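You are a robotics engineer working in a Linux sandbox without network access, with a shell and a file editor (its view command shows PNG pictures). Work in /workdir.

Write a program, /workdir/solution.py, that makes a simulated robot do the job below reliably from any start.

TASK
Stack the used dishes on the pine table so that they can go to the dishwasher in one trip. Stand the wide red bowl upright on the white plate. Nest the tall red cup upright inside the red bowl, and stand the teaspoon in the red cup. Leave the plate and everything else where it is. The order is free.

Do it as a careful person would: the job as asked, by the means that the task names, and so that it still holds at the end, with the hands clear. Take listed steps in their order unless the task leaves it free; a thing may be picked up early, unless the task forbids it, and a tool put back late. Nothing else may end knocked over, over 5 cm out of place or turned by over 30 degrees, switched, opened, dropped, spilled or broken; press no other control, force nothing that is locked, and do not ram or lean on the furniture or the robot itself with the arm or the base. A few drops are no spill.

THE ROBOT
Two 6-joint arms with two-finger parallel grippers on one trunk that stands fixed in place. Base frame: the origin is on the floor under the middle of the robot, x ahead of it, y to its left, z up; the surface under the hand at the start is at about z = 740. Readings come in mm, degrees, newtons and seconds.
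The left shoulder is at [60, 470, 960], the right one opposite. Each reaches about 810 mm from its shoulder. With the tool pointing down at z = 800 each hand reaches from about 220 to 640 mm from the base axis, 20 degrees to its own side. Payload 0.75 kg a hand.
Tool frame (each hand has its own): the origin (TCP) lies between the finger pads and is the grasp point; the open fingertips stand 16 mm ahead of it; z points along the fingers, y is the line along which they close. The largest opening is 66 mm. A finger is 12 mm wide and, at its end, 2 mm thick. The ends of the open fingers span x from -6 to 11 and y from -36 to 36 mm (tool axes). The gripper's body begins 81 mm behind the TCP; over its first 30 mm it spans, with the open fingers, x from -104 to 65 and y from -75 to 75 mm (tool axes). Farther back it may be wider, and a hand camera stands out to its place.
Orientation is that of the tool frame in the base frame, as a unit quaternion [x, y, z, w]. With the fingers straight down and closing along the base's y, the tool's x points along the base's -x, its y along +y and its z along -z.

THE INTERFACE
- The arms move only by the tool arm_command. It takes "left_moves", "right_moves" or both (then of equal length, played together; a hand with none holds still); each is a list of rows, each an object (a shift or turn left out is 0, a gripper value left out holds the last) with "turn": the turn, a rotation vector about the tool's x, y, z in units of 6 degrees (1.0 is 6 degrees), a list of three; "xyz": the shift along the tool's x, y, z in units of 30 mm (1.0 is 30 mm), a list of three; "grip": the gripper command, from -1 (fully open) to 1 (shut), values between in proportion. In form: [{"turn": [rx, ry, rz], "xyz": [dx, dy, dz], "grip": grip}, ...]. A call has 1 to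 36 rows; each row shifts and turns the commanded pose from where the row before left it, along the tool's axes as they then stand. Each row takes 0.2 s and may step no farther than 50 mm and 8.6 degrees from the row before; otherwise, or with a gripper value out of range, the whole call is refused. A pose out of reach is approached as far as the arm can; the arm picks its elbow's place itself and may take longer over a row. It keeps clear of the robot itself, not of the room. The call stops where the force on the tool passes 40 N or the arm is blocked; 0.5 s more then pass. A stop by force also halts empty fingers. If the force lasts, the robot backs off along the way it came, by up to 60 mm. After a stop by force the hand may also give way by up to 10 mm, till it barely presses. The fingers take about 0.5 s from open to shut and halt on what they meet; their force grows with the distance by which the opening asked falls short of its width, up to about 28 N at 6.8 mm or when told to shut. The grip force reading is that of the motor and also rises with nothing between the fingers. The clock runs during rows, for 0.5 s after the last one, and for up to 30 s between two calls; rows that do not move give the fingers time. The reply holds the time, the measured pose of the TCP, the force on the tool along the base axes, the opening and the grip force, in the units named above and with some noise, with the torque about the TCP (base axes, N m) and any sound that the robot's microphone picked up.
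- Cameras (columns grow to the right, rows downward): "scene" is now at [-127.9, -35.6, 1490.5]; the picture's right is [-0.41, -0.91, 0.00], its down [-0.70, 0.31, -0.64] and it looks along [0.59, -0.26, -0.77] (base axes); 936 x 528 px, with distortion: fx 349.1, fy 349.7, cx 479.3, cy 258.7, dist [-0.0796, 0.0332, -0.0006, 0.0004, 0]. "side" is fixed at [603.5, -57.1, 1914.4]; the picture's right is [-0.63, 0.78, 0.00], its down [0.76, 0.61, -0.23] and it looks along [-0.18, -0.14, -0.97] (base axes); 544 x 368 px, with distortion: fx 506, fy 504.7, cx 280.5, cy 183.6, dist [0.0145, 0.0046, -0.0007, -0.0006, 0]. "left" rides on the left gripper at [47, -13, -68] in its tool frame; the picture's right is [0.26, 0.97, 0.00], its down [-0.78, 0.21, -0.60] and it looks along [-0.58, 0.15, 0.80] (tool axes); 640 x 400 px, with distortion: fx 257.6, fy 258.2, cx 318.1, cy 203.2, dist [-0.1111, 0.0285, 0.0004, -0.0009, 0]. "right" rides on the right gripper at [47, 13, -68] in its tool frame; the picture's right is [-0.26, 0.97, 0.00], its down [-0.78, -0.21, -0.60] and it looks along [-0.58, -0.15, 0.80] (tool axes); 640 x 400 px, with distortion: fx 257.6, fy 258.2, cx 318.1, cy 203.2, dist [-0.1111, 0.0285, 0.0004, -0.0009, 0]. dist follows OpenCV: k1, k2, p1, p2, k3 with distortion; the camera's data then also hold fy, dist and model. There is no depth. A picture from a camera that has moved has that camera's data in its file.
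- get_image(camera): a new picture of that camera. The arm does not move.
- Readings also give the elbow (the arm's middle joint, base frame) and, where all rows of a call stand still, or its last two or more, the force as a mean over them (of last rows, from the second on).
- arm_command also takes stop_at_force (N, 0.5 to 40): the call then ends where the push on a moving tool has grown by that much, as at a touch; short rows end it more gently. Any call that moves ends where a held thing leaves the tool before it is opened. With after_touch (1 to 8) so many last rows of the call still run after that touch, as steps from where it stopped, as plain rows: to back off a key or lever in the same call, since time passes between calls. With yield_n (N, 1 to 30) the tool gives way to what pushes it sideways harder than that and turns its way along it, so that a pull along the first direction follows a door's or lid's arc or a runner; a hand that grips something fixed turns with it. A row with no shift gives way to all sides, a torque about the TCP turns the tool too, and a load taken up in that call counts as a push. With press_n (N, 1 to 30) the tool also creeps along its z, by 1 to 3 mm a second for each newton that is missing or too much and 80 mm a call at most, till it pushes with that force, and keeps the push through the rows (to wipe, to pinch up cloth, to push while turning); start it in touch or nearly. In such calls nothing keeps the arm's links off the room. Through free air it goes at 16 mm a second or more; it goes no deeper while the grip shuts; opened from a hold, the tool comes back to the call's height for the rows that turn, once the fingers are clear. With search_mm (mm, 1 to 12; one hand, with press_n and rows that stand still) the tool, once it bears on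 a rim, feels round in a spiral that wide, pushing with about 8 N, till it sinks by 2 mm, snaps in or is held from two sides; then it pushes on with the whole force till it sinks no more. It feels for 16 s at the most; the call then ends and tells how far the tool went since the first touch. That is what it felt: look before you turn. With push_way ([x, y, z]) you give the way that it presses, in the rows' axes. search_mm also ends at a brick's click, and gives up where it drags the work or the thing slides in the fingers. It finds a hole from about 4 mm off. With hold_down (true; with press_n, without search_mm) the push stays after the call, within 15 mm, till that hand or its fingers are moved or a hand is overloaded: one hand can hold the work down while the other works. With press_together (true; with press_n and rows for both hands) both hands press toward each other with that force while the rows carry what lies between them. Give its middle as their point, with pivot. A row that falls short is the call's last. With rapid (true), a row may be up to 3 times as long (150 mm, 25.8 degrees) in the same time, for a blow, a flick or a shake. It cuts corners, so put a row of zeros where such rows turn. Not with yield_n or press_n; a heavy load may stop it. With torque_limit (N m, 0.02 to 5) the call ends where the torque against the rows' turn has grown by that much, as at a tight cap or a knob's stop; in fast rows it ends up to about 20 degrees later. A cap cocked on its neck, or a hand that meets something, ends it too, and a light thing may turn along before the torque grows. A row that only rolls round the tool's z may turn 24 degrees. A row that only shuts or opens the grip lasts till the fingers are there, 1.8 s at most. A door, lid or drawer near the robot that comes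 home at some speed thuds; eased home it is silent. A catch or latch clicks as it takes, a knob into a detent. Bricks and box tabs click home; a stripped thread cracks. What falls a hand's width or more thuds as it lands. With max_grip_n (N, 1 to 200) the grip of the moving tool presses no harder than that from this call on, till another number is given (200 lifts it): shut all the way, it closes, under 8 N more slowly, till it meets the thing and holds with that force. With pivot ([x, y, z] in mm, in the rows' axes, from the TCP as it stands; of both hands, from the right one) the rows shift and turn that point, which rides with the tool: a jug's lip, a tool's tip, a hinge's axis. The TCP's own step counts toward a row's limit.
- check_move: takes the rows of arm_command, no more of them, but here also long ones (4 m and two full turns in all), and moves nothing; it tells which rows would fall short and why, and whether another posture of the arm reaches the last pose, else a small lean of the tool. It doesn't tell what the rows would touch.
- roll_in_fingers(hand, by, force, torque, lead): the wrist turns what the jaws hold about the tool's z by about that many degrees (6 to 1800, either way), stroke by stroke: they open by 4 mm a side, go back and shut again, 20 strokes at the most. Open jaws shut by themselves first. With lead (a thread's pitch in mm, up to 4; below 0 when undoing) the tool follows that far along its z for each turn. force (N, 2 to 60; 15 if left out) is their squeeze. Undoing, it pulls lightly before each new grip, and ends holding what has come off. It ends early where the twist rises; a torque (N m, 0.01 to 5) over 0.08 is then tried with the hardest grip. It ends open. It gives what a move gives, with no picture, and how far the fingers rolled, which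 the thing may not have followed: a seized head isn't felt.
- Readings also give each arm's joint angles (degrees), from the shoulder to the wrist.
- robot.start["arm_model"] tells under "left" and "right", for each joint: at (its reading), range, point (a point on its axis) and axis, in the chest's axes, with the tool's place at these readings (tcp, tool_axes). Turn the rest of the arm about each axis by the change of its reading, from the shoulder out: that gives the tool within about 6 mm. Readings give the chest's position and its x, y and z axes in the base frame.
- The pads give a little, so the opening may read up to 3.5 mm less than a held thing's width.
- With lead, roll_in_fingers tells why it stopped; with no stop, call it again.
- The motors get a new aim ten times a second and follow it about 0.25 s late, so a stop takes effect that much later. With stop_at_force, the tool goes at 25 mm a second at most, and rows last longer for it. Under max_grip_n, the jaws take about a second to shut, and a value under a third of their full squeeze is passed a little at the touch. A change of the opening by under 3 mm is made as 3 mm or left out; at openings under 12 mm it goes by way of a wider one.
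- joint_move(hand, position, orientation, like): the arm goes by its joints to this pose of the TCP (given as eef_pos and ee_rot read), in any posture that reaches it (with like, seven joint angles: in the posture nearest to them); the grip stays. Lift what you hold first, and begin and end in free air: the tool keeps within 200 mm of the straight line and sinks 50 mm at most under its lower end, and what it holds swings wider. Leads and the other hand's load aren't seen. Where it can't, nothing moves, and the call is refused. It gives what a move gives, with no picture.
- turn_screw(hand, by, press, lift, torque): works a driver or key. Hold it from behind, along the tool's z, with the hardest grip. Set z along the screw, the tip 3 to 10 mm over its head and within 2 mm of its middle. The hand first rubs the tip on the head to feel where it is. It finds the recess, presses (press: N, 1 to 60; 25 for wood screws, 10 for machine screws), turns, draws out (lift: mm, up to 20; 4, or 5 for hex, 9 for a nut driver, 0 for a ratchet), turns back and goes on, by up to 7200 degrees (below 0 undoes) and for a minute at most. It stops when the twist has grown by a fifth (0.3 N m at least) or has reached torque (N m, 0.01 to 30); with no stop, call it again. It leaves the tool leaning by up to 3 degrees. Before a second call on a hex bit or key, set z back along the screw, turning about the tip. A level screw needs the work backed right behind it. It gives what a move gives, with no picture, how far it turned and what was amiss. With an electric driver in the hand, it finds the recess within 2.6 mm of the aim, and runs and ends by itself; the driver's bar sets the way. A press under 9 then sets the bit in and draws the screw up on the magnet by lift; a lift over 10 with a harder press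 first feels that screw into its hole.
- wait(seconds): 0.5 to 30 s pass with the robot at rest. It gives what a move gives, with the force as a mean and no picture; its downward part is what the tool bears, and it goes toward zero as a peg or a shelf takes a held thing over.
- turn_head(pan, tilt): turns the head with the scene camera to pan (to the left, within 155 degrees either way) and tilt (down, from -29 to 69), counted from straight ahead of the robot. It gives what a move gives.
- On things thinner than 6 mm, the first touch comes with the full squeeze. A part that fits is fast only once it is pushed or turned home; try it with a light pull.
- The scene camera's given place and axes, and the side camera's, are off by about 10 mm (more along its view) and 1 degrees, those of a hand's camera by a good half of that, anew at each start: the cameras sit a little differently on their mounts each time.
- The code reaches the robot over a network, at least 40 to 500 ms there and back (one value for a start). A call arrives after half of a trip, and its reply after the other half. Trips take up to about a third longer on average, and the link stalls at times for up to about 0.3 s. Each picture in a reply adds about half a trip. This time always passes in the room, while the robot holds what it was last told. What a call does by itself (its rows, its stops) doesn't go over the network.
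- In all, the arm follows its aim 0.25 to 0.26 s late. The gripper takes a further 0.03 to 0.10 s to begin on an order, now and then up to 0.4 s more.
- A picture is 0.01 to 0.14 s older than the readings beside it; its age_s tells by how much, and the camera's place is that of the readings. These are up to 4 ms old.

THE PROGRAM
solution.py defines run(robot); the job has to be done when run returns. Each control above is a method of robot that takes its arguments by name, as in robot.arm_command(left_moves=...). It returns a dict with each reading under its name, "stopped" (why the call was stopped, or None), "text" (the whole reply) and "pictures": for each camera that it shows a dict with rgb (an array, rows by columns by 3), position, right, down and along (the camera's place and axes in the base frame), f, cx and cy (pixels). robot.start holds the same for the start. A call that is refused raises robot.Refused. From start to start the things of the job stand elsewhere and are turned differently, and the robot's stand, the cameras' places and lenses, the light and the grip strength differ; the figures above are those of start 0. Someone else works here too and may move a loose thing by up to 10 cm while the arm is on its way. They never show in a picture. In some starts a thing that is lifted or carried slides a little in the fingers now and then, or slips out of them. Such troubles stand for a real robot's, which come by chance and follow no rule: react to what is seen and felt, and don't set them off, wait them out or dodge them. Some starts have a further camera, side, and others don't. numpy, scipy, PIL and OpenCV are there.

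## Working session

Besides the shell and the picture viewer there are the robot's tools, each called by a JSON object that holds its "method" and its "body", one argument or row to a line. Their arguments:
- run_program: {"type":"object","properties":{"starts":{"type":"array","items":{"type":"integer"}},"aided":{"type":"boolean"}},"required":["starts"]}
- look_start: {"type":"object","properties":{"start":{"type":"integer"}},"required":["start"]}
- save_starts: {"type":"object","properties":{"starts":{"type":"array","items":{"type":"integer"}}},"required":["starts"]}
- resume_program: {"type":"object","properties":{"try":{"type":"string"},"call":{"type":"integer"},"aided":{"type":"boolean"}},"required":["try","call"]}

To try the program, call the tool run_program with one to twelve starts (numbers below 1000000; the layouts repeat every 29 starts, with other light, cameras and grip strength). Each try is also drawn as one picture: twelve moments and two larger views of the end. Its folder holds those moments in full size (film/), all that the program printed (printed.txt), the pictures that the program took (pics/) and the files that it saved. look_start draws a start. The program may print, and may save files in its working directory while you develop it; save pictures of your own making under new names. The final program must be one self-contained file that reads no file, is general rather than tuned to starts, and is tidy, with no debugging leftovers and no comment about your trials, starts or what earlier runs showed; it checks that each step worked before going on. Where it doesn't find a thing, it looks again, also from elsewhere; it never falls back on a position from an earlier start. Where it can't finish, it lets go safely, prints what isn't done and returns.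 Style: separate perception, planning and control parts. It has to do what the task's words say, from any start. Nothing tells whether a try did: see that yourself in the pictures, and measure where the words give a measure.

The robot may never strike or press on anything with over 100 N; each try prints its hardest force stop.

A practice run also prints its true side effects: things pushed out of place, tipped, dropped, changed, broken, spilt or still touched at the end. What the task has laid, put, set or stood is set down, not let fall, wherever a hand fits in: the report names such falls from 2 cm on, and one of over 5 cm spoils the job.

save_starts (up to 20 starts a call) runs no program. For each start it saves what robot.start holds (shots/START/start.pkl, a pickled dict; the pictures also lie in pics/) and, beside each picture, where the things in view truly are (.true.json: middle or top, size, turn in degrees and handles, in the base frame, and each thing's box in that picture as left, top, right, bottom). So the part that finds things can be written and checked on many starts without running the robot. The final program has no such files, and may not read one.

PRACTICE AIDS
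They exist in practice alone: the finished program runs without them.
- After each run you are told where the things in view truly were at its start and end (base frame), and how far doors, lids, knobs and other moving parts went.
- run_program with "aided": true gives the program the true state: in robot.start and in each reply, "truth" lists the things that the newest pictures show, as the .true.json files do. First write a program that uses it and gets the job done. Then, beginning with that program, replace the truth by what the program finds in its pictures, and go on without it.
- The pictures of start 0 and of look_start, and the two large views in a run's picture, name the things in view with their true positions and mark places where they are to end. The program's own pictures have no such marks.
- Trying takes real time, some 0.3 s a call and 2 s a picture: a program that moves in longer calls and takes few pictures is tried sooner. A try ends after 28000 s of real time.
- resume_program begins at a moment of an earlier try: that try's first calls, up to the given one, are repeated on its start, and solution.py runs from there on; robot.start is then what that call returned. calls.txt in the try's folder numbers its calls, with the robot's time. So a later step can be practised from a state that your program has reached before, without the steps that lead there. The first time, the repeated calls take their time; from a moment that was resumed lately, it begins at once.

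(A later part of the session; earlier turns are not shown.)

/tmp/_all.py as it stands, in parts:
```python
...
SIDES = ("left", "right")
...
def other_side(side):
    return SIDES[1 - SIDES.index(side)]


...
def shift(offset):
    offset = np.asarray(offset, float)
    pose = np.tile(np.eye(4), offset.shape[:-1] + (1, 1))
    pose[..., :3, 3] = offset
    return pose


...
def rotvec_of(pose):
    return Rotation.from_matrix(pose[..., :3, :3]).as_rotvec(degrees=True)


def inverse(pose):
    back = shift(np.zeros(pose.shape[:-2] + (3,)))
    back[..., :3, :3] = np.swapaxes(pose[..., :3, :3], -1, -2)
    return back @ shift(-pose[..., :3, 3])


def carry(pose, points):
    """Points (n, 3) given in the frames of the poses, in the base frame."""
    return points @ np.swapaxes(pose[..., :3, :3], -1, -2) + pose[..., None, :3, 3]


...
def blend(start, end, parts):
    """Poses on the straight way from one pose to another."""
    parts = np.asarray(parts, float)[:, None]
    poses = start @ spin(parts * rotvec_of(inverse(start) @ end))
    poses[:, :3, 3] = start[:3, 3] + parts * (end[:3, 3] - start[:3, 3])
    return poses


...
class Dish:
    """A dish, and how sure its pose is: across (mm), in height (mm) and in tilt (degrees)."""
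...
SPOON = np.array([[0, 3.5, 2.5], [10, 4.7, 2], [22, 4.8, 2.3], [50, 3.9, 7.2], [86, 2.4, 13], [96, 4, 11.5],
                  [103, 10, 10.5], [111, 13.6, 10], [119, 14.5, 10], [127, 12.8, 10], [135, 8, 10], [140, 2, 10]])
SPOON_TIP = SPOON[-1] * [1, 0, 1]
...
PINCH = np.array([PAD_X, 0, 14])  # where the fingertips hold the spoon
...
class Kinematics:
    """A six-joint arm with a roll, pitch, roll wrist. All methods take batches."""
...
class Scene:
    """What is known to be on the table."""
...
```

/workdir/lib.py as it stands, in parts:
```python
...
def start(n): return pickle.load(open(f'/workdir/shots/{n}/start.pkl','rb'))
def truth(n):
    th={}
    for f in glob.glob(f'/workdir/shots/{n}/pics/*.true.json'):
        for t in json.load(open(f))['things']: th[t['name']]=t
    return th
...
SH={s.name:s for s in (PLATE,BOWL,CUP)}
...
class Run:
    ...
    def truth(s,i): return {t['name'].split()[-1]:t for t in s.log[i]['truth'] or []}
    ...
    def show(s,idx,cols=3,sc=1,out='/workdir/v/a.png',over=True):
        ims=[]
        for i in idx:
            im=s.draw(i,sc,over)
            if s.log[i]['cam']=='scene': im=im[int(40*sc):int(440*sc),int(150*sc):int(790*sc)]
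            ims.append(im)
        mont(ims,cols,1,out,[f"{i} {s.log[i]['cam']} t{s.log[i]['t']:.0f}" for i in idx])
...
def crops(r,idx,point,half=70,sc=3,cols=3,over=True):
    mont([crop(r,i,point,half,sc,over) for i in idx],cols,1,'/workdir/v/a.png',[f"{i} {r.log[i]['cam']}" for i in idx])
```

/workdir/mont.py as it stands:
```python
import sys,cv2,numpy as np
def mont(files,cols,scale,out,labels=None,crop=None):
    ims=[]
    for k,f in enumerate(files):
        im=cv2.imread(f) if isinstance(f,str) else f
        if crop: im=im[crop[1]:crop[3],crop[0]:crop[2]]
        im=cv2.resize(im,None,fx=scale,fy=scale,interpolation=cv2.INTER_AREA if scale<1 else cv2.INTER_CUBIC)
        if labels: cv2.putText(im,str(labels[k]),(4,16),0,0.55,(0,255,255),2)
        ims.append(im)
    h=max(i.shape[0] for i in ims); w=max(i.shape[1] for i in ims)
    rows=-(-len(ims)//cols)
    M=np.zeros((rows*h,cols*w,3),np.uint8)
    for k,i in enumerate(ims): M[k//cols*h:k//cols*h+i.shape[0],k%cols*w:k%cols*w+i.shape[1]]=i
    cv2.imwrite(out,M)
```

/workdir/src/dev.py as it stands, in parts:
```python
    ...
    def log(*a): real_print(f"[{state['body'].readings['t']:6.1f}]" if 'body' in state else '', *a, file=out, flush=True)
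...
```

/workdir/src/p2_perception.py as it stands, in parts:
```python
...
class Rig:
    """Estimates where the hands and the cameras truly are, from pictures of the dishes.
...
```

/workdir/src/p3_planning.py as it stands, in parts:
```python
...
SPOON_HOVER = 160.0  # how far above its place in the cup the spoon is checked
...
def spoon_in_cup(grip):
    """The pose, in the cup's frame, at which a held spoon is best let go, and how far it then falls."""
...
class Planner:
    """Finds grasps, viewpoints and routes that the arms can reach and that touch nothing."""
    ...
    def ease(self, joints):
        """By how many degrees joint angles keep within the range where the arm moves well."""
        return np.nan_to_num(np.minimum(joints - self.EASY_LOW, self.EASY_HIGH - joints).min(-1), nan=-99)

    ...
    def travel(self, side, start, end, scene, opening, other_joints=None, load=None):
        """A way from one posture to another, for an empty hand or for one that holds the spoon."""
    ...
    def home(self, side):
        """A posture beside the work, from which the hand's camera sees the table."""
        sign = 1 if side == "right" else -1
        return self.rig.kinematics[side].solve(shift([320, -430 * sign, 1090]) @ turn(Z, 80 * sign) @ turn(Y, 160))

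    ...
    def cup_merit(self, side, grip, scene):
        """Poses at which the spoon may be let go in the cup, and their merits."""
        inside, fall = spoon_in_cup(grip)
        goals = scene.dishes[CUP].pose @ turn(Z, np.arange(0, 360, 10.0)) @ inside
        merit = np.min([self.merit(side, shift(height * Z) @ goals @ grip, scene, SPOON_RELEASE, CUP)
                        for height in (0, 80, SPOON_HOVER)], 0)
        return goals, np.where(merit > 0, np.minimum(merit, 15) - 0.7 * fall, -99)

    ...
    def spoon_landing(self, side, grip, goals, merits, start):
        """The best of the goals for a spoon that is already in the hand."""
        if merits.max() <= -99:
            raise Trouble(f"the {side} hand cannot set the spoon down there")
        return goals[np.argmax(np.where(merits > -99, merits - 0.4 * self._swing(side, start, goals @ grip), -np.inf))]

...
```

```bash
cd /workdir && grep -n "" runs/014_start7/out.txt | sed -n '/move_spoon/,$p' | head -110 | cut -c1-330
```

```text
103:[ 135.5] move_spoon
104:[ 135.5] take_spoon
105:[ 142.4]       l pace36 at [323.8 210.7 807.3] off [6.4 1.8 6.3] 1.3deg F [1.9, -2.3, 6.5] w 66.0
106:[ 142.4]    spoon ['l51'] 0.59 [313.  212.1 747. ] yaw -62 z 742 err[-7.   2.1  0. ] T(-62.0, 0, [740.0, 754.0])
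107:[ 143.8]    left grip 40 -> 40.0 0.0 [323.1 210.8 805.7] F [2.6, -1.0, 5.3]
108:[ 145.3]       l pace10 at [322.9 208.6 776.2] off [7.1 1.8 6.2] 1.4deg F [3.2, -2.4, 6.3] w 40.0
109:[ 146.2]       l pace10 at [318.4 206.8 771.4] off [2.6 0.  1.4] 0.7deg F [2.0, 0.3, 5.3] w 40.0
110:[ 146.2]    spoon ['l52'] 0.62 [315.  208.6 747. ] yaw -62 z 742 err[-5.  -1.4  0. ] T(-62.0, 0, [740.0, 754.0])
111:[ 147.5]    left grip 26.0 -> 26.0 0.2 [317.9 207.3 771. ] F [1.6, -0.9, 4.7]
112:[ 148.3]       l pace10 at [314.5 208.7 761.8] off [-3.3  5.4 -2.2] 0.8deg F [-8.8, 9.8, 5.2] w 26.0
113:[ 149.3]       l pace10 at [316.9 204.6 763. ] off [-0.9  1.4 -1. ] 0.3deg F [-9.7, 9.8, 5.9] w 26.0
114:[ 151.6]    touch [317.6 203.7 757.2] [-8.3, 11.1, 14.7] tips 741.2
115:[ 152.7]       l pace4 at [317.6 203.7 757.2] off [-0.2  0.4 -4. ] 0.6deg F [-7.3, 7.5, 4.8] w 26.0
116:[ 153.7]    left grip 0 -> 4.6 33.0 [316.8 203.  757.2] F [-5.1, 5.7, 0.7]
117:[ 155.4]       l pace10 at [311.9 206.  786. ] off [ -5.    3.1 -16.2] 1.9deg F [-2.0, 2.8, -10.6] w 4.6
118:[ 155.4] lay_spoon
119:[ 155.4] carry_spoon
120:[ 161.3]       l pace20 at [377.4 129.  801.4] off [2.8 5.2 0.4] 0.8deg F [-12.4, 14.2, 2.3] w 4.6
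121:[ 162.8]       l pace10 at [378.6 127.2 771.4] off [4.  3.3 3.4] 0.9deg F [-3.8, 4.8, 6.1] w 4.6
122:[ 163.7]       l pace10 at [377.  125.7 768.9] off [2.4 1.8 0.9] 0.5deg F [-3.4, 3.5, 6.8] w 4.6
123:[ 165.9]    touch [376.4 124.7 756.7] [-5.8, 6.7, 12.7] tips 740.6
124:[ 167.0]    left grip 26.0 -> 25.3 0.0 [378.6 122.  757.1] F [0.1, 1.3, 10.3]
125:[ 168.9]       l pace10 at [374.3 126.7 786.4] off [ -4.3   4.8 -20.7] 1.7deg F [8.2, -8.2, -7.8] w 25.5
126:[ 168.9] withdraw
127:[ 173.2]       l pace36 at [ 316.4  437.9 1085.1] off [ 3.8  1.8 -3.1] 0.8deg F [14.1, -0.4, 5.8] w 25.5
128:[ 175.4]    left grip 66.0 -> 65.5 0.1 [ 313.6  436.8 1085.5] F [8.3, 1.8, 1.4]
129:[ 175.4] survey
130:[ 175.4] other_views
131:[ 175.4]    fit ['s53', 'l54', 'r55'] L  | plate [ 325.3 -142.8  740.3] t0.2 145/177 err[-4.7  2.2  0.3] T0 | bowl [ 327.6 -141.6  746.8] t0.2 238/296 err[-5.3  2.3  0.3] T0 | cup [ 325.7 -141.3  766.8] t0.9 293/310 err[-6.2  2.5  0.8] T0
132:[ 175.4] locate_spoon
133:[ 175.4] other_views
134:[ 175.4]    spoon ['s53', 'l54', 'r55'] 1.10 [370.7 119.3 747. ] yaw 40 z 742 err[-5.3  2.3  0. ] T(40.0, 0, [740.0, 754.0])
135:[ 175.4] move_spoon
136:[ 175.4] watch
137:[ 180.3]       l pace36 at [ 328.6  271.7 1160. ] off [-3.4  3.2 -4. ] 0.9deg F [-8.8, 4.0, -8.7] w 65.5
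138:[ 180.3] take_spoon
139:[ 185.4]       r pace36 at [325.2  75.6 801. ] off [ 0.2 -6.  -2. ] 1.1deg F [-3.9, -15.0, 5.4] w 66.0
140:[ 185.4]    spoon ['r56'] 0.62 [371.7 117.3 747. ] yaw 40 z 742 err[-4.3  0.3  0. ] T(40.0, 0, [740.0, 754.0])
141:[ 186.7]    right grip 40 -> 40.0 0.1 [324.6  78.  801.8] F [-3.6, -8.9, 5.1]
142:[ 188.2]       r pace10 at [325.5  78.1 773.9] off [-0.5 -1.5  1.8] 0.2deg F [-0.5, -1.3, 5.4] w 40.0
143:[ 188.2]    spoon ['r57'] 0.52 [371.7 117.8 747. ] yaw 40 z 742 err[-4.3  0.8  0. ] T(40.0, 0, [740.0, 754.0])
144:[ 189.4]    right grip 26.0 -> 26.0 0.0 [324.3  77.4 771.1] F [-3.0, -12.3, 5.6]
145:[ 190.3]       r pace10 at [324.6  79.4 767.9] off [-2.1  0.1  1.9] 0.2deg F [-0.2, 0.6, 5.0] w 26.0
146:[ 192.5]    touch [325.   78.4 757.2] [-4.6, -11.3, 9.9] tips 739.1
147:[ 193.6]       r pace4 at [325.3  78.3 757.9] off [-1.4 -1.  -0.4] 0.6deg F [-0.6, -2.4, 1.3] w 26.0
148:[ 194.7]    right grip 0 -> 8.1 32.6 [326.3  78.  758.1] F [0.0, -2.3, 2.2]
149:[ 196.4]       r pace10 at [323.3  72.6 783.5] off [ -3.   -5.3 -19.6] 1.8deg F [5.4, 16.2, -10.4] w 8.1
150:[ 196.4] stand_spoon
151:[ 196.4] carry_spoon
152:[ 206.0]       r pace20 at [ 325.8 -133.2 1062.3] off [-0.3 -0.9 -4.3] 0.9deg F [9.9, 6.9, 4.3] w 8.1
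153:[ 206.0]    fit ['s58', 'l59', 'r60'] L  | plate [ 325.5 -142.8  740.4] t0.2 132/157 err[-4.5  2.2  0.4] T0 | bowl [ 326.9 -141.8  747.4] t0.7 202/261 err[-5.5  2.3  0.9] T0 | cup [ 327.8 -141.8  766.7] t0.5 237/257 err[-5.8  2.5  0.7] T0
154:[ 206.0]    held ['s58', 'l59'] 0.55 [ 322.4 -123.7 1013.1] yaw -93 z 943 err[-4.6  2.3 15.1] T(-127.0, 89, [928.0, 1068.0]) change [179.9   0.   -6.3] hold [29.1 -0.5  4.7]
155:[ 211.4] TROUBLE the right arm stopped: stopped in row 7 (right hand): the held thing left the tool; the commanded pose is now the measured one
156:[ 211.4] PRINT Trying again: the right arm stopped: stopped in row 7 (right hand): the held thing left the tool; the commanded pose is now the measured one
157:[ 211.4] withdraw
158:[ 216.8]       r pace36 at [ 317.5 -426.2 1095.2] off [1.6 0.8 1.7] 0.9deg F [12.7, -0.1, 5.6] w 0.0
159:[ 218.9]    right grip 66.0 -> 66.0 0.0 [ 315.7 -427.8 1093.7] F [6.1, -2.9, 4.0]
160:[ 221.7]       l pace36 at [ 314.8  435.1 1088. ] off [ 2.  -1.4 -0.8] 0.5deg F [11.6, 0.1, 4.9] w 65.5
161:[ 221.7] survey
162:[ 221.7] other_views
163:[ 221.7]    fit ['s61', 'l62', 'r63'] -  | plate [ 325.4 -142.3  740.4] t0.2 139/175 err[-4.6  2.7  0.4] T0 | bowl [ 327.9 -141.3  747.3] t0.2 277/382 err[-5.1  2.6  0.8] T0
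164:[ 227.1]       l pace36 at [283.8  20.7 995.3] off [-2.1  1.6 -0.4] 0.9deg F [-8.8, 28.2, -8.5] w 65.5
165:[ 231.3]       l pace36 at [ 313.5  435.8 1086.7] off [ 0.7 -0.8 -2. ] 1.3deg F [13.0, 0.7, 8.0] w 65.5
166:[ 231.3]    fit ['s61', 'l62', 'r63', 'l64'] -  | plate [ 325.2 -142.4  740.3] t0.3 146/185 err[-4.8  2.6  0.3] T0 | bowl [ 327.7 -141.4  747.3] t0.2 280/398 err[-5.3  2.5  0.8] T0
167:[ 236.1]       r pace36 at [286.2 -20.5 994.9] off [ 0.3 -1.4 -0.8] 0.9deg F [-7.0, -25.6, -8.1] w 66.0
168:[ 240.3]       r pace36 at [ 317.6 -427.  1090.6] off [ 1.7  0.  -2.9] 1.0deg F [11.2, -0.4, 7.4] w 66.0
169:[ 240.3]    fit ['s61', 'l62', 'r63', 'l64', 'r65'] -  | plate [ 325.1 -142.5  740.3] t0.3 172/216 err[-4.9  2.6  0.3] T0 | bowl [ 327.9 -141.6  746.9] t0.3 359/523 err[-5.2  2.5  0.4] T0
170:[ 244.8]       l pace36 at [ 231.3  131.4 1027.6] off [ 0.5  0.6 -6. ] 1.4deg F [7.8, -13.7, 2.2] w 65.5
171:[ 248.7]       l pace36 at [ 310.7  436.1 1081.3] off [-2.1 -0.5 -7.4] 1.3deg F [1.2, -1.2, -9.5] w 65.5
172:[ 248.7]    fit ['s61', 'l62', 'r63', 'l64', 'r65', 'l66'] -  | plate [ 325.1 -142.4  740.3] t0.3 199/243 err[-4.9  2.6  0.3] T0 | bowl [ 327.7 -141.6  746.9] t0.2 421/606 err[-5.4  2.6  0.4] T0
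173:[ 253.4]       r pace36 at [ 233.1 -131.6 1028.4] off [ 2.2 -0.9 -5.2] 1.2deg F [6.2, 11.1, 3.8] w 66.0
174:[ 257.3]       r pace36 at [ 313.7 -426.6 1089.1] off [-2.2  0.4 -4.4] 0.6deg F [-7.0, 2.1, -8.5] w 66.0
175:[ 257.3]    fit ['s61', 'l62', 'r63', 'l64', 'r65', 'l66', 'r67'] -  | plate [ 325.1 -142.6  740.3] t0.3 258/304 err[-4.9  2.4  0.3] T0 | bowl [ 328.  -141.9  746.9] t0.3 482/696 err[-5.2  2.3  0.4] T0
176:[ 262.4]       l pace36 at [130.2 246.  986.4] off [-1.7  0.7  4.3] 1.3deg F [0.1, -1.6, 8.0] w 65.5
177:[ 266.1]       l pace36 at [ 310.1  436.3 1081.3] off [-2.7 -0.3 -7.4] 1.7deg F [2.4, 1.4, -7.9] w 65.5
178:[ 266.1]    fit ['s61', 'l62', 'r63', 'l64', 'r65', 'l66', 'r67', 'l68'] -  | plate [ 325.  -142.7  740.3] t0.3 256/302 err[-5.1  2.4  0.3] T0 | bowl [ 327.8 -141.9  746.9] t0.3 493/712 err[-5.4  2.3  0.4] T0
179:[ 271.4]       r pace36 at [ 132.5 -247.   984.7] off [ 0.6 -1.7  2.6] 1.1deg F [-1.3, 1.8, 6.6] w 66.0
180:[ 275.4]       r pace36 at [ 315.3 -427.1 1085.8] off [-0.7 -0.1 -7.7] 1.5deg F [0.5, 1.3, -8.3] w 66.0
181:[ 275.4]    fit ['s61', 'l62', 'r63', 'l64', 'r65', 'l66', 'r67', 'l68', 'r69'] -  | plate [ 325.  -142.7  740.3] t0.3 293/339 err[-5.1  2.3  0.3] T0 | bowl [ 327.9 -141.9  746.8] t0.3 559/801 err[-5.3  2.2  0.3] T0
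182:[ 275.4] TROUBLE not all dishes are in sight
183:[ 275.4] PRINT Trying again: not all dishes are in sight
184:[ 275.4] withdraw
185:[ 275.4] survey
186:[ 275.4] other_views
187:[ 275.4]    fit ['s70', 'l71', 'r72'] -  | plate [ 325.5 -142.7  740.3] t0.3 141/176 err[-4.5  2.4  0.3] T0 | bowl [ 327.8 -141.7  747.3] t0.1 277/382 err[-5.1  2.2  0.8] T0
188:[ 282.4]       l pace36 at [283.1  21.4 996.5] off [-2.8  2.3  0.8] 0.9deg F [-8.9, 28.3, -8.1] w 65.5
189:[ 286.6]       l pace36 at [ 313.3  436.  1086.3] off [ 0.5 -0.5 -2.4] 1.0deg F [13.1, 1.6, 8.3] w 65.5
190:[ 286.6]    fit ['s70', 'l71', 'r72', 'l73'] -  | plate [ 325.4 -142.7  740.2] t0.3 149/188 err[-4.7  2.4  0.2] T0 | bowl [ 327.8 -141.8  747.2] t0.1 277/397 err[-5.2  2.2  0.7] T0
191:[ 291.3]       r pace36 at [286.1 -21.3 994.9] off [ 0.2 -2.2 -0.8] 0.7deg F [-6.9, -26.3, -8.0] w 66.0
192:[ 295.5]       r pace36 at [ 318.  -426.9 1091. ] off [ 2.   0.1 -2.6] 0.9deg F [10.9, -0.2, 7.4] w 66.0
193:[ 295.5]    fit ['s70', 'l71', 'r72', 'l73', 'r74'] -  | plate [ 325.2 -142.7  740.2] t0.3 175/217 err[-4.8  2.4  0.2] T0 | bowl [ 328.  -141.8  746.8] t0.3 353/520 err[-5.1  2.4  0.3] T0
194:[ 299.9]       l pace36 at [ 230.9  131.3 1029.7] off [ 0.1  0.5 -3.9] 1.3deg F [5.6, -12.6, 3.5] w 65.5
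195:[ 303.7]       l pace36 at [ 309.8  435.5 1082.1] off [-3.  -1.1 -6.6] 1.3deg F [-1.8, -1.8, -10.2] w 65.5
196:[ 303.7]    fit ['s70', 'l71', 'r72', 'l73', 'r74', 'l75'] -  | plate [ 325.2 -142.6  740.2] t0.3 200/242 err[-4.8  2.4  0.2] T0 | bowl [ 327.8 -141.9  746.8] t0.3 413/600 err[-5.3  2.3  0.3] T0
197:[ 308.6]       r pace36 at [ 232.5 -131.2 1028.2] off [ 1.6 -0.4 -5.4] 1.0deg F [4.8, 11.0, 3.7] w 66.0
198:[ 312.4]       r pace36 at [ 313.6 -427.  1090.3] off [-2.4 -0.1 -3.3] 0.6deg F [-7.9, 1.8, -8.3] w 66.0
199:[ 312.4]    fit ['s70', 'l71', 'r72', 'l73', 'r74', 'l75', 'r76'] -  | plate [ 325.3 -142.8  740.2] t0.3 255/301 err[-4.8  2.2  0.2] T0 | bowl [ 327.9 -142.1  746.8] t0.3 479/687 err[-5.2  2.1  0.3] T0
200:[ 317.2]       l pace36 at [130.4 246.7 987.1] off [-1.5  1.4  5. ] 1.4deg F [-0.8, -2.1, 7.9] w 65.5
201:[ 321.0]       l pace36 at [ 308.9  436.4 1082. ] off [-4.  -0.1 -6.8] 1.7deg F [3.3, -0.2, -9.9] w 65.5
202:[ 321.0]    fit ['s70', 'l71', 'r72', 'l73', 'r74', 'l75', 'r76', 'l77'] -  | plate [ 325.1 -142.8  740.2] t0.3 256/302 err[-5.   2.2  0.2] T0 | bowl [ 327.8 -142.2  746.8] t0.3 494/706 err[-5.3  2.1  0.3] T0
203:[ 326.2]       r pace36 at [ 133.1 -246.5  984.8] off [ 1.2 -1.2  2.7] 1.2deg F [-0.1, 2.0, 7.3] w 66.0
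204:[ 330.3]       r pace36 at [ 316.4 -427.8 1086. ] off [ 0.4 -0.8 -7.5] 1.3deg F [1.7, 0.4, -8.0] w 66.0
205:[ 330.3]    fit ['s70', 'l71', 'r72', 'l73', 'r74', 'l75', 'r76', 'l77', 'r78'] -  | plate [ 325.1 -142.9  740.2] t0.4 293/339 err[-5.   2.2  0.2] T0 | bowl [ 327.9 -142.2  746.7] t0.3 554/796 err[-5.3  2.   0.2] T0
206:[ 330.3] TROUBLE not all dishes are in sight
207:[ 330.3] PRINT Trying again: not all dishes are in sight
208:[ 330.3] withdraw
209:[ 330.3] survey
210:[ 330.3] other_views
211:[ 330.3]    fit ['s79', 'l80', 'r81'] -  | plate [ 325.5 -142.7  740.1] t0.4 136/171 err[-4.5  2.3  0.1] T0 | bowl [ 328. -142.  747.] t0.2 270/380 err[-5.   2.1  0.5] T0
212:[ 337.5]       l pace36 at [284.   21.1 996.2] off [-1.8  2.1  0.5] 0.8deg F [-6.9, 25.0, -5.6] w 65.5
```

```bash
cd /workdir && cat > t13.py <<'E'
from lib import *
for n in range(40):
    s=start(n); chest=np.array(s['chest position'])
    rig=Rig({k:Kinematics(s['arm_model'][k],chest) for k in SIDES}); p=Planner(rig)
    q={k:np.array(s[k+'_joint angles'])[Kinematics.JOINTS] for k in SIDES}
    out=[]
    for k in SIDES:
        path=p.travel(k,q[k],p.home(k),Scene(),66,q[other_side(k)])
        out.append((k,q[k],s[k+'_eef_pos'],path is not None, float(p.ease(q[k]))))
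    print(n,out)
E
python3 t13.py
```

```text
0 [('left', array([-0.1, -4. , 92.9,  0.1, 91.8, -0.2]), [396.0, 470.5, 1069.4], True, 28.200000000000003), ('right', array([11. ,  2. , 85.1,  0. , 93.4, 10.9]), [421.0, -399.8, 1073.3], True, 26.599999999999994)]
1 [('left', array([25.7,  1.6, 85.7, -0.1, 93.4, 25.5]), [389.5, 311.9, 1072.6], True, 26.599999999999994), ('right', array([ 61.4,  24. ,  54.3,   0. , 102.6,  61.3]), [283.8, -60.3, 1071.1], True, 17.400000000000006)]
2 [('left', array([ 61.1,  22.1,  57.2,   0. , 101.5,  60.9]), [282.7, 67.1, 1071.7], True, 18.5), ('right', array([ 48.9,  -5. ,  79.9,   0. , 105.8,  48.8]), [270.6, -228.6, 1142.7], True, 14.200000000000003)]
3 [('left', array([-41.4,   2.3,  87.4,   0. ,  92.4, -41.4]), [332.9, 711.3, 1059.2], True, 27.599999999999994), ('right', array([59.7,  9.6, 75.2,  0.1, 95.7, 59.5]), [264.0, -119.4, 1072.8], True, 24.299999999999997)]
4 [('left', array([60.3, 16. , 66.3,  0. , 98.3, 60.2]), [275.4, 91.9, 1072.0], True, 21.700000000000003), ('right', array([49.8,  4.1, 82.5, -0.1, 94. , 49.7]), [304.7, -181.7, 1073.4], True, 26.0)]
5 [('left', array([ 61.3,  23.6,  54.9,  -0.1, 102.2,  61.3]), [283.8, 61.0, 1070.9], True, 17.799999999999997), ('right', array([33.3,  1.5, 85.7,  0. , 93.3, 33.2]), [365.4, -269.8, 1073.0], True, 26.700000000000003)]
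6 [('left', array([60.7, 18.9, 62.1,  0. , 99.7, 60.6]), [279.4, 79.7, 1071.9], True, 20.299999999999997), ('right', array([ 59.7,   8.2,  70.8,  -0.1, 101.5,  59.5]), [259.6, -129.5, 1105.8], True, 18.5)]
7 [('left', array([-28.9,   2.5,  87.8,  -0.1,  92. , -28.9]), [379.5, 646.3, 1055.9], True, 28.0), ('right', array([ 48.9,  -2.7,  72.5,   0. , 110.7,  48.8]), [273.7, -225.1, 1166.1], True, 9.299999999999997)]
8 [('left', array([-43.3,   2.3,  87.5,  -0.1,  92.2, -43.3]), [325.1, 719.9, 1059.0], True, 27.799999999999997), ('right', array([ 59.6,   7.8,  72. ,   0. , 100.8,  59.5]), [258.8, -130.8, 1102.3], True, 19.200000000000003)]
9 [('left', array([ 63.1,  38.1,  30.3,   0. , 112.5,  62.9]), [289.9, 17.2, 1070.2], False, -5.699999999999999), ('right', array([14.6, -4.1, 92.2,  0. , 92.4, 14.5]), [385.0, -385.3, 1073.6], True, 27.599999999999994)]
10 [('left', array([ 61.6,  25.5,  51.8,   0.1, 103.4,  61.3]), [285.2, 53.9, 1071.6], True, 15.799999999999997), ('right', array([27.9, -2.6, 90.6,  0. , 92.6, 27.8]), [363.2, -309.5, 1073.5], True, 27.400000000000006)]
11 [('left', array([-43.1,   2.4,  86.6,   0. ,  93.1, -43.1]), [326.6, 718.9, 1063.4], True, 26.900000000000006), ('right', array([ 50.5,   9.8,  70.6,  -0.1, 100.2,  50.4]), [316.5, -159.2, 1095.6], True, 19.799999999999997)]
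12 [('left', array([ -0.1, -19.7,  92.5,   0.1, 107.6,  -0.2]), [300.6, 470.1, 1151.4], True, 12.400000000000006), ('right', array([ 36.2, -11.7,  84.6,  -0.1, 107.6,  36. ]), [288.4, -303.4, 1154.4], True, 12.400000000000006)]
13 [('left', array([60.7, 18.8, 62.1,  0. , 99.8, 60.5]), [279.0, 80.5, 1072.0], True, 20.200000000000003), ('right', array([ 48.9,  -1.4,  73.7,   0.2, 108.2,  48.9]), [280.6, -216.3, 1152.8], True, 11.799999999999997)]
14 [('left', array([ 49.9,   7. ,  70.2,   0.1, 103.5,  49.8]), [308.4, 174.5, 1117.7], True, 16.5), ('right', array([60.5, 17.6, 64. ,  0. , 99.1, 60.4]), [277.4, -85.6, 1072.0], True, 20.900000000000006)]
15 [('left', array([-25.2,   2.2,  88.1,  -0.1,  91.7, -25.3]), [389.5, 625.4, 1055.9], True, 28.299999999999997), ('right', array([ 7.9,  1.1, 82.2,  0.1, 97.3,  7.7]), [417.4, -420.6, 1094.4], True, 22.700000000000003)]
16 [('left', array([39.5,  3.1, 83.8,  0.1, 93.7, 39.4]), [348.3, 232.5, 1072.9], True, 26.299999999999997), ('right', array([60.7, 18.6, 62.6,  0. , 99.5, 60.6]), [278.4, -81.1, 1071.1], True, 20.5)]
17 [('left', array([-34.9,   2.2,  88.3,  -0.1,  91.5, -34.9]), [358.7, 678.8, 1055.1], True, 28.5), ('right', array([50.2,  7.3, 78.3,  0. , 94.9, 50.2]), [312.2, -166.9, 1072.8], True, 25.099999999999994)]
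18 [('left', array([  0.1, -19.3,  91.2,   0. , 108.6,   0.1]), [300.8, 469.6, 1156.5], True, 11.400000000000006), ('right', array([ 36. , -12.1,  83.7,  -0.1, 108.8,  35.9]), [285.5, -306.6, 1160.6], True, 11.200000000000003)]
19 [('left', array([-33.7,   2.3,  87.5,  -0.1,  92.3, -33.7]), [363.2, 672.2, 1058.9], True, 27.700000000000003), ('right', array([ 49.7,   4.8,  72.6,   0.1, 103.3,  49.5]), [302.1, -183.9, 1119.7], True, 16.700000000000003)]
20 [('left', array([50.2,  7.7, 77.9,  0. , 95. , 50.1]), [313.7, 165.6, 1072.5], True, 25.0), ('right', array([ 61. ,  21.1,  58.8,   0.1, 100.9,  61. ]), [281.0, -71.2, 1071.7], True, 19.099999999999994)]
21 [('left', array([50.6,  9.5, 75.5,  0. , 95.6, 50.5]), [317.0, 156.8, 1072.7], True, 24.400000000000006), ('right', array([ 60.2,  15.8,  60.6,   0.1, 104.4,  60. ]), [272.6, -98.8, 1103.6], True, 15.599999999999994)]
22 [('left', array([ 61. ,  21.3,  58.2,  -0.1, 101.1,  61. ]), [282.2, 69.8, 1072.4], True, 18.900000000000006), ('right', array([ 49.1,  -1.2,  80.1,   0.1, 101.8,  49. ]), [285.9, -208.8, 1119.5], True, 18.200000000000003)]
23 [('left', array([-42.7,   2.3,  86.6,   0. ,  93.2, -42.6]), [328.0, 716.8, 1063.3], True, 26.799999999999997), ('right', array([50.4,  8.3, 77.1,  0.1, 95.2, 50.3]), [314.4, -162.4, 1072.7], True, 24.799999999999997)]
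24 [('left', array([-28.8,   2.3,  88. ,  -0.1,  91.8, -28.8]), [378.9, 645.6, 1056.2], True, 28.200000000000003), ('right', array([ 48.9,  -3.6,  80. ,   0. , 104. ,  48.8]), [277.8, -220.8, 1134.5], True, 16.0)]
25 [('left', array([60.1, 14.1, 69. ,  0. , 97.5, 60. ]), [272.6, 100.2, 1072.4], True, 22.5), ('right', array([60. , 12.2, 71.8, -0.1, 96.7, 59.9]), [268.9, -108.4, 1072.4], True, 23.299999999999997)]
26 [('left', array([ 62.2,  30. ,  44.6,  -0.1, 106.3,  62.1]), [287.9, 38.7, 1070.3], True, 8.600000000000001), ('right', array([38.7,  0. , 87.4,  0.1, 93.1, 38.6]), [338.9, -246.0, 1073.4], True, 26.900000000000006)]
27 [('left', array([  0.1,  -2. ,  77.6,  -0.1, 105.1,   0.1]), [397.0, 469.7, 1136.8], True, 14.900000000000006), ('right', array([ 15.7,  -8.1,  83.3,  -0.1, 105.3,  15.5]), [353.7, -388.1, 1142.4], True, 14.700000000000003)]
28 [('left', array([-53.3,   2.4,  87.2,   0. ,  92.6, -53.2]), [278.5, 761.9, 1060.0], True, 27.400000000000006), ('right', array([ 61. ,  21. ,  59. ,   0. , 100.8,  60.9]), [280.9, -71.5, 1070.9], True, 19.200000000000003)]
29 [('left', array([-0.1, -4. , 92.9,  0.1, 91.8, -0.2]), [396.0, 470.5, 1069.9], True, 28.200000000000003), ('right', array([13.4,  4.4, 82. ,  0. , 94. , 13.3]), [429.7, -381.6, 1073.5], True, 26.0)]
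30 [('left', array([-52.8,   2.3,  87.4,  -0.1,  92.3, -52.8]), [280.8, 760.2, 1059.4], True, 27.700000000000003), ('right', array([60.6, 17.7, 63.9,  0. , 99.1, 60.4]), [277.2, -85.1, 1071.8], True, 20.900000000000006)]
31 [('left', array([ 61.6,  25.6,  51.6,   0. , 103.6,  61.4]), [285.2, 53.8, 1071.2], True, 15.600000000000001), ('right', array([38.6, -0.9, 88.6,  0.1, 92.8, 38.4]), [335.6, -249.7, 1073.0], True, 27.200000000000003)]
32 [('left', array([59.9, 11.8, 72.3,  0. , 96.5, 59.8]), [268.6, 110.0, 1072.2], True, 23.5), ('right', array([60.1, 13.5, 70. , -0.1, 97.3, 60. ]), [271.2, -103.1, 1072.4], True, 22.700000000000003)]
33 [('left', array([60.5, 17.3, 64.5,  0. , 98.9, 60.4]), [277.1, 86.7, 1071.8], True, 21.099999999999994), ('right', array([ 49.5,   4.5,  69.5,   0. , 106.4,  49.4]), [300.3, -188.8, 1137.0], True, 13.599999999999994)]
34 [('left', array([ 63.1,  38. ,  30.3,   0. , 112.5,  63. ]), [290.0, 17.2, 1070.3], False, -5.699999999999999), ('right', array([ 37.7,  -3.7,  81.3,   0. , 103. ,  37.6]), [322.2, -268.0, 1127.7], True, 17.0)]
35 [('left', array([60.6, 18.6, 62.5,  0. , 99.6, 60.6]), [278.8, 81.0, 1071.8], True, 20.400000000000006), ('right', array([39.5,  3.3, 83.6,  0. , 93.8, 39.5]), [348.5, -232.0, 1072.7], True, 26.200000000000003)]
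36 [('left', array([-28.9,   2.5,  88. ,  -0.1,  91.8, -28.9]), [379.1, 646.5, 1054.8], True, 28.200000000000003), ('right', array([ 49.1,   1.7,  70.4,   0.1, 108.4,  49.1]), [290.2, -203.5, 1150.3], True, 11.599999999999994)]
37 [('left', array([ 50. ,   7.1,  73.7,   0. , 100. ,  49.9]), [310.3, 171.5, 1098.8], True, 20.0), ('right', array([60.4, 16.8, 65.2,  0. , 98.7, 60.3]), [276.6, -88.6, 1072.0], True, 21.299999999999997)]
38 [('left', array([ 0.1, -3.6, 87.1, -0.1, 97.1,  0.2]), [396.7, 469.7, 1097.2], True, 22.900000000000006), ('right', array([20.3, -3.9, 86.6,  0.2, 97.9, 20.2]), [373.3, -353.3, 1102.1], True, 22.099999999999994)]
39 [('left', array([ 61.2,  22.8,  56.1,   0.1, 101.8,  61.1]), [282.7, 64.0, 1071.1], True, 18.200000000000003), ('right', array([20.9,  0.8, 86.7,  0. , 93.2, 20.8]), [397.4, -341.8, 1072.8], True, 26.799999999999997)]
```

```bash
cd /workdir && python3 - <<'E'
from lib import *
r=Run('014_start7')
r.show([58,59,60,61,64,65],3,1)
for i in (58,61): print(i, {k:(t['centre'],t.get('tilt'),t.get('yaw'),t.get('foot_top_z')) for k,t in r.truth(i).items()})
E
grep -n "" runs/014_start7/calls.txt | sed -n '150,175p' | cut -c1-300
```

```text
58 {'bowl': ([333.0, -144.0, 791.0], 0, -8.0, [746.0, 835.0]), 'plate': ([330.0, -145.0, 750.0], 0, 85.0, [740.0, 760.0]), 'cup': ([333.0, -144.0, 839.0], 0, -65.0, [766.0, 913.0]), 'teaspoon': ([327.0, -126.0, 998.0], 89, -127.0, [928.0, 1069.0])}
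61 {'bowl': ([333.0, -144.0, 791.0], 0, -8.0, [746.0, 836.0]), 'plate': ([330.0, -145.0, 750.0], 0, 85.0, [740.0, 760.0]), 'cup': ([328.0, -121.0, 834.0], 23, -59.0, [749.0, 919.0]), 'teaspoon': ([326.0, -100.0, 826.0], 65, -77.0, [759.0, 893.0])}
150:150 211.4 s arm_command
151:151 216.8 s arm_command
152:152 217.7 s joint_move
153:153 218.9 s arm_command
154:154 221.7 s arm_command
155:155 221.8 s get_image
156:156 222.1 s get_image
157:157 222.4 s get_image
158:158 227.1 s arm_command
159:159 227.3 s get_image
160:160 231.3 s arm_command
161:161 236.1 s arm_command
162:162 236.2 s get_image
163:163 240.3 s arm_command
164:164 244.8 s arm_command
165:165 245.0 s get_image
166:166 248.7 s arm_command
167:167 253.4 s arm_command
168:168 253.6 s get_image
169:169 257.3 s arm_command
170:170 262.4 s arm_command
171:171 262.5 s get_image
172:172 266.1 s arm_command
173:173 271.4 s arm_command
174:174 271.6 s get_image
175:175 275.4 s arm_command
```

View /workdir/v/a.png

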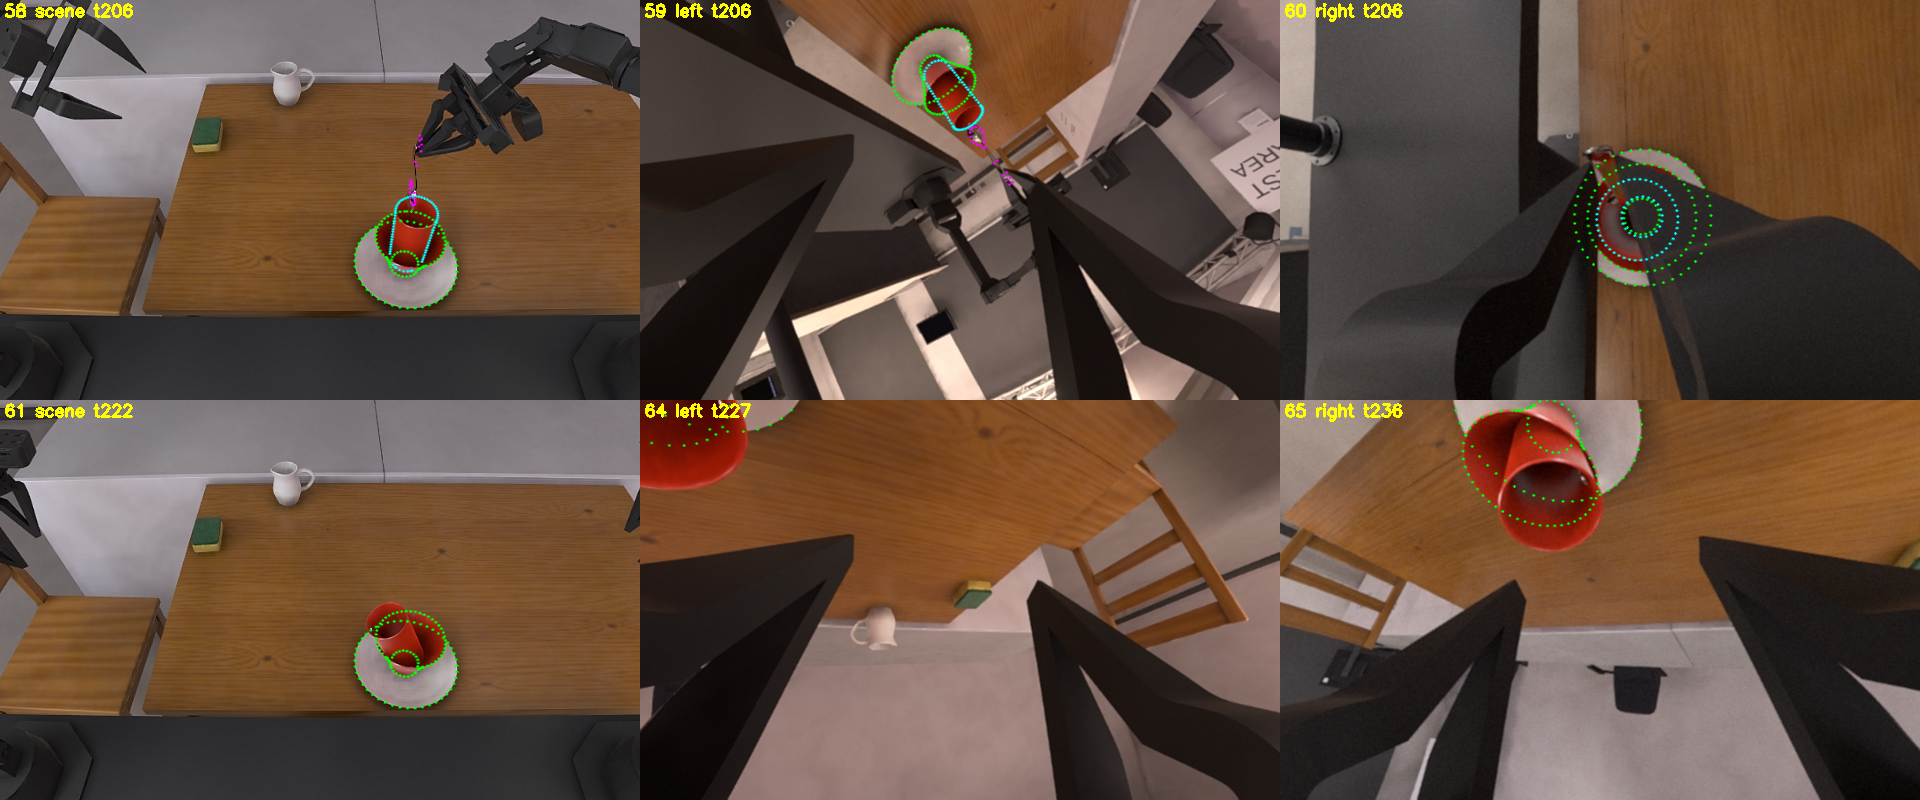

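```bash
cd /workdir && tail -5 runs/014_start7/printed.txt | cut -c1-600; sed -n '140,151p' runs/014_start7/calls.txt; cat > t14.py <<'E'
from lib import *
r=Run('014_start7')
l=r.log[58]; tool=l['tool']; grip0=l['grip']; sp=l['spoon']
print('tool',tool[:3,3],'z',tool[:3,2]); print('pinch',carry(tool,PINCH[None]))
print('nominal spoon', carry(tool@inverse(grip0),SPOON[[0,-1]]*[1,0,1]))
print('fit spoon', carry(sp,SPOON[[0,-1]]*[1,0,1]))
rig=r.rig(61); p=Planner(rig)
sc=Scene({SH[n]:Dish(SH[n],T) for n,T in l['dishes']})
grip=inverse(sp)@tool
goals,m=p.cup_merit('right',grip,sc)
goal=p.spoon_landing('right',grip,goals,m,tool)
hover=shift(SPOON_HOVER*Z)@goal@grip
print('hover',hover[:3,3],rotvec_of(inverse(tool)@hover),'fall',spoon_in_cup(grip)[1],spoon_in_cup(grip0)[1])
for t in blend(tool,hover,np.linspace(0,1,9)):
    print(carry(t@inverse(grip),SPOON_TIP[None]), carry(t@inverse(grip0),SPOON_TIP[None]))
crops(r,[58,59],[322,-124,1000],70,6,2)
E
python3 t14.py
```

```text
Trying again: not all dishes are in sight
Trying again: not all dishes are in sight
Trying again: not all dishes are in sight
Trying again: not all dishes are in sight
Not done: the spoon was not seen in the cup.
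140 190.3 s arm_command
141 192.5 s arm_command
142 193.6 s arm_command
143 194.7 s arm_command
144 196.4 s arm_command
145 204.3 s arm_command
146 206.0 s arm_command
147 206.2 s get_image
148 206.4 s get_image
149 206.7 s get_image
150 211.4 s arm_command
151 216.8 s arm_command
tool [ 325.8 -133.3 1062.1] z [-0.1  0.6 -0.8]
pinch [[ 323.5 -121.4 1054. ]]
nominal spoon [[ 323.  -116.3 1070.1]
 [ 325.3 -148.1  933.5]]
fit spoon [[ 323.5 -120.6 1083.2]
 [ 321.6 -128.2  943.2]]
hover [ 324.8 -132.8 1059. ] [  0.2 -13.1  -3.8] fall 8.0 4.0
[[ 321.6 -128.2  943.2]] [[ 325.3 -148.1  933.5]]
[[ 322.6 -131.4  942.7]] [[ 326.6 -151.5  933.6]]
[[ 323.6 -134.6  942.2]] [[ 327.9 -154.9  933.7]]
[[ 324.7 -137.8  941.9]] [[ 329.2 -158.3  934. ]]
[[ 325.8 -141.   941.7]] [[ 330.5 -161.6  934.4]]
[[ 326.9 -144.1  941.6]] [[ 331.8 -164.9  934.9]]
[[ 328.  -147.2  941.5]] [[ 333.2 -168.2  935.4]]
[[ 329.2 -150.4  941.6]] [[ 334.5 -171.4  936.1]]
[[ 330.4 -153.4  941.8]] [[ 335.9 -174.6  936.9]]
```

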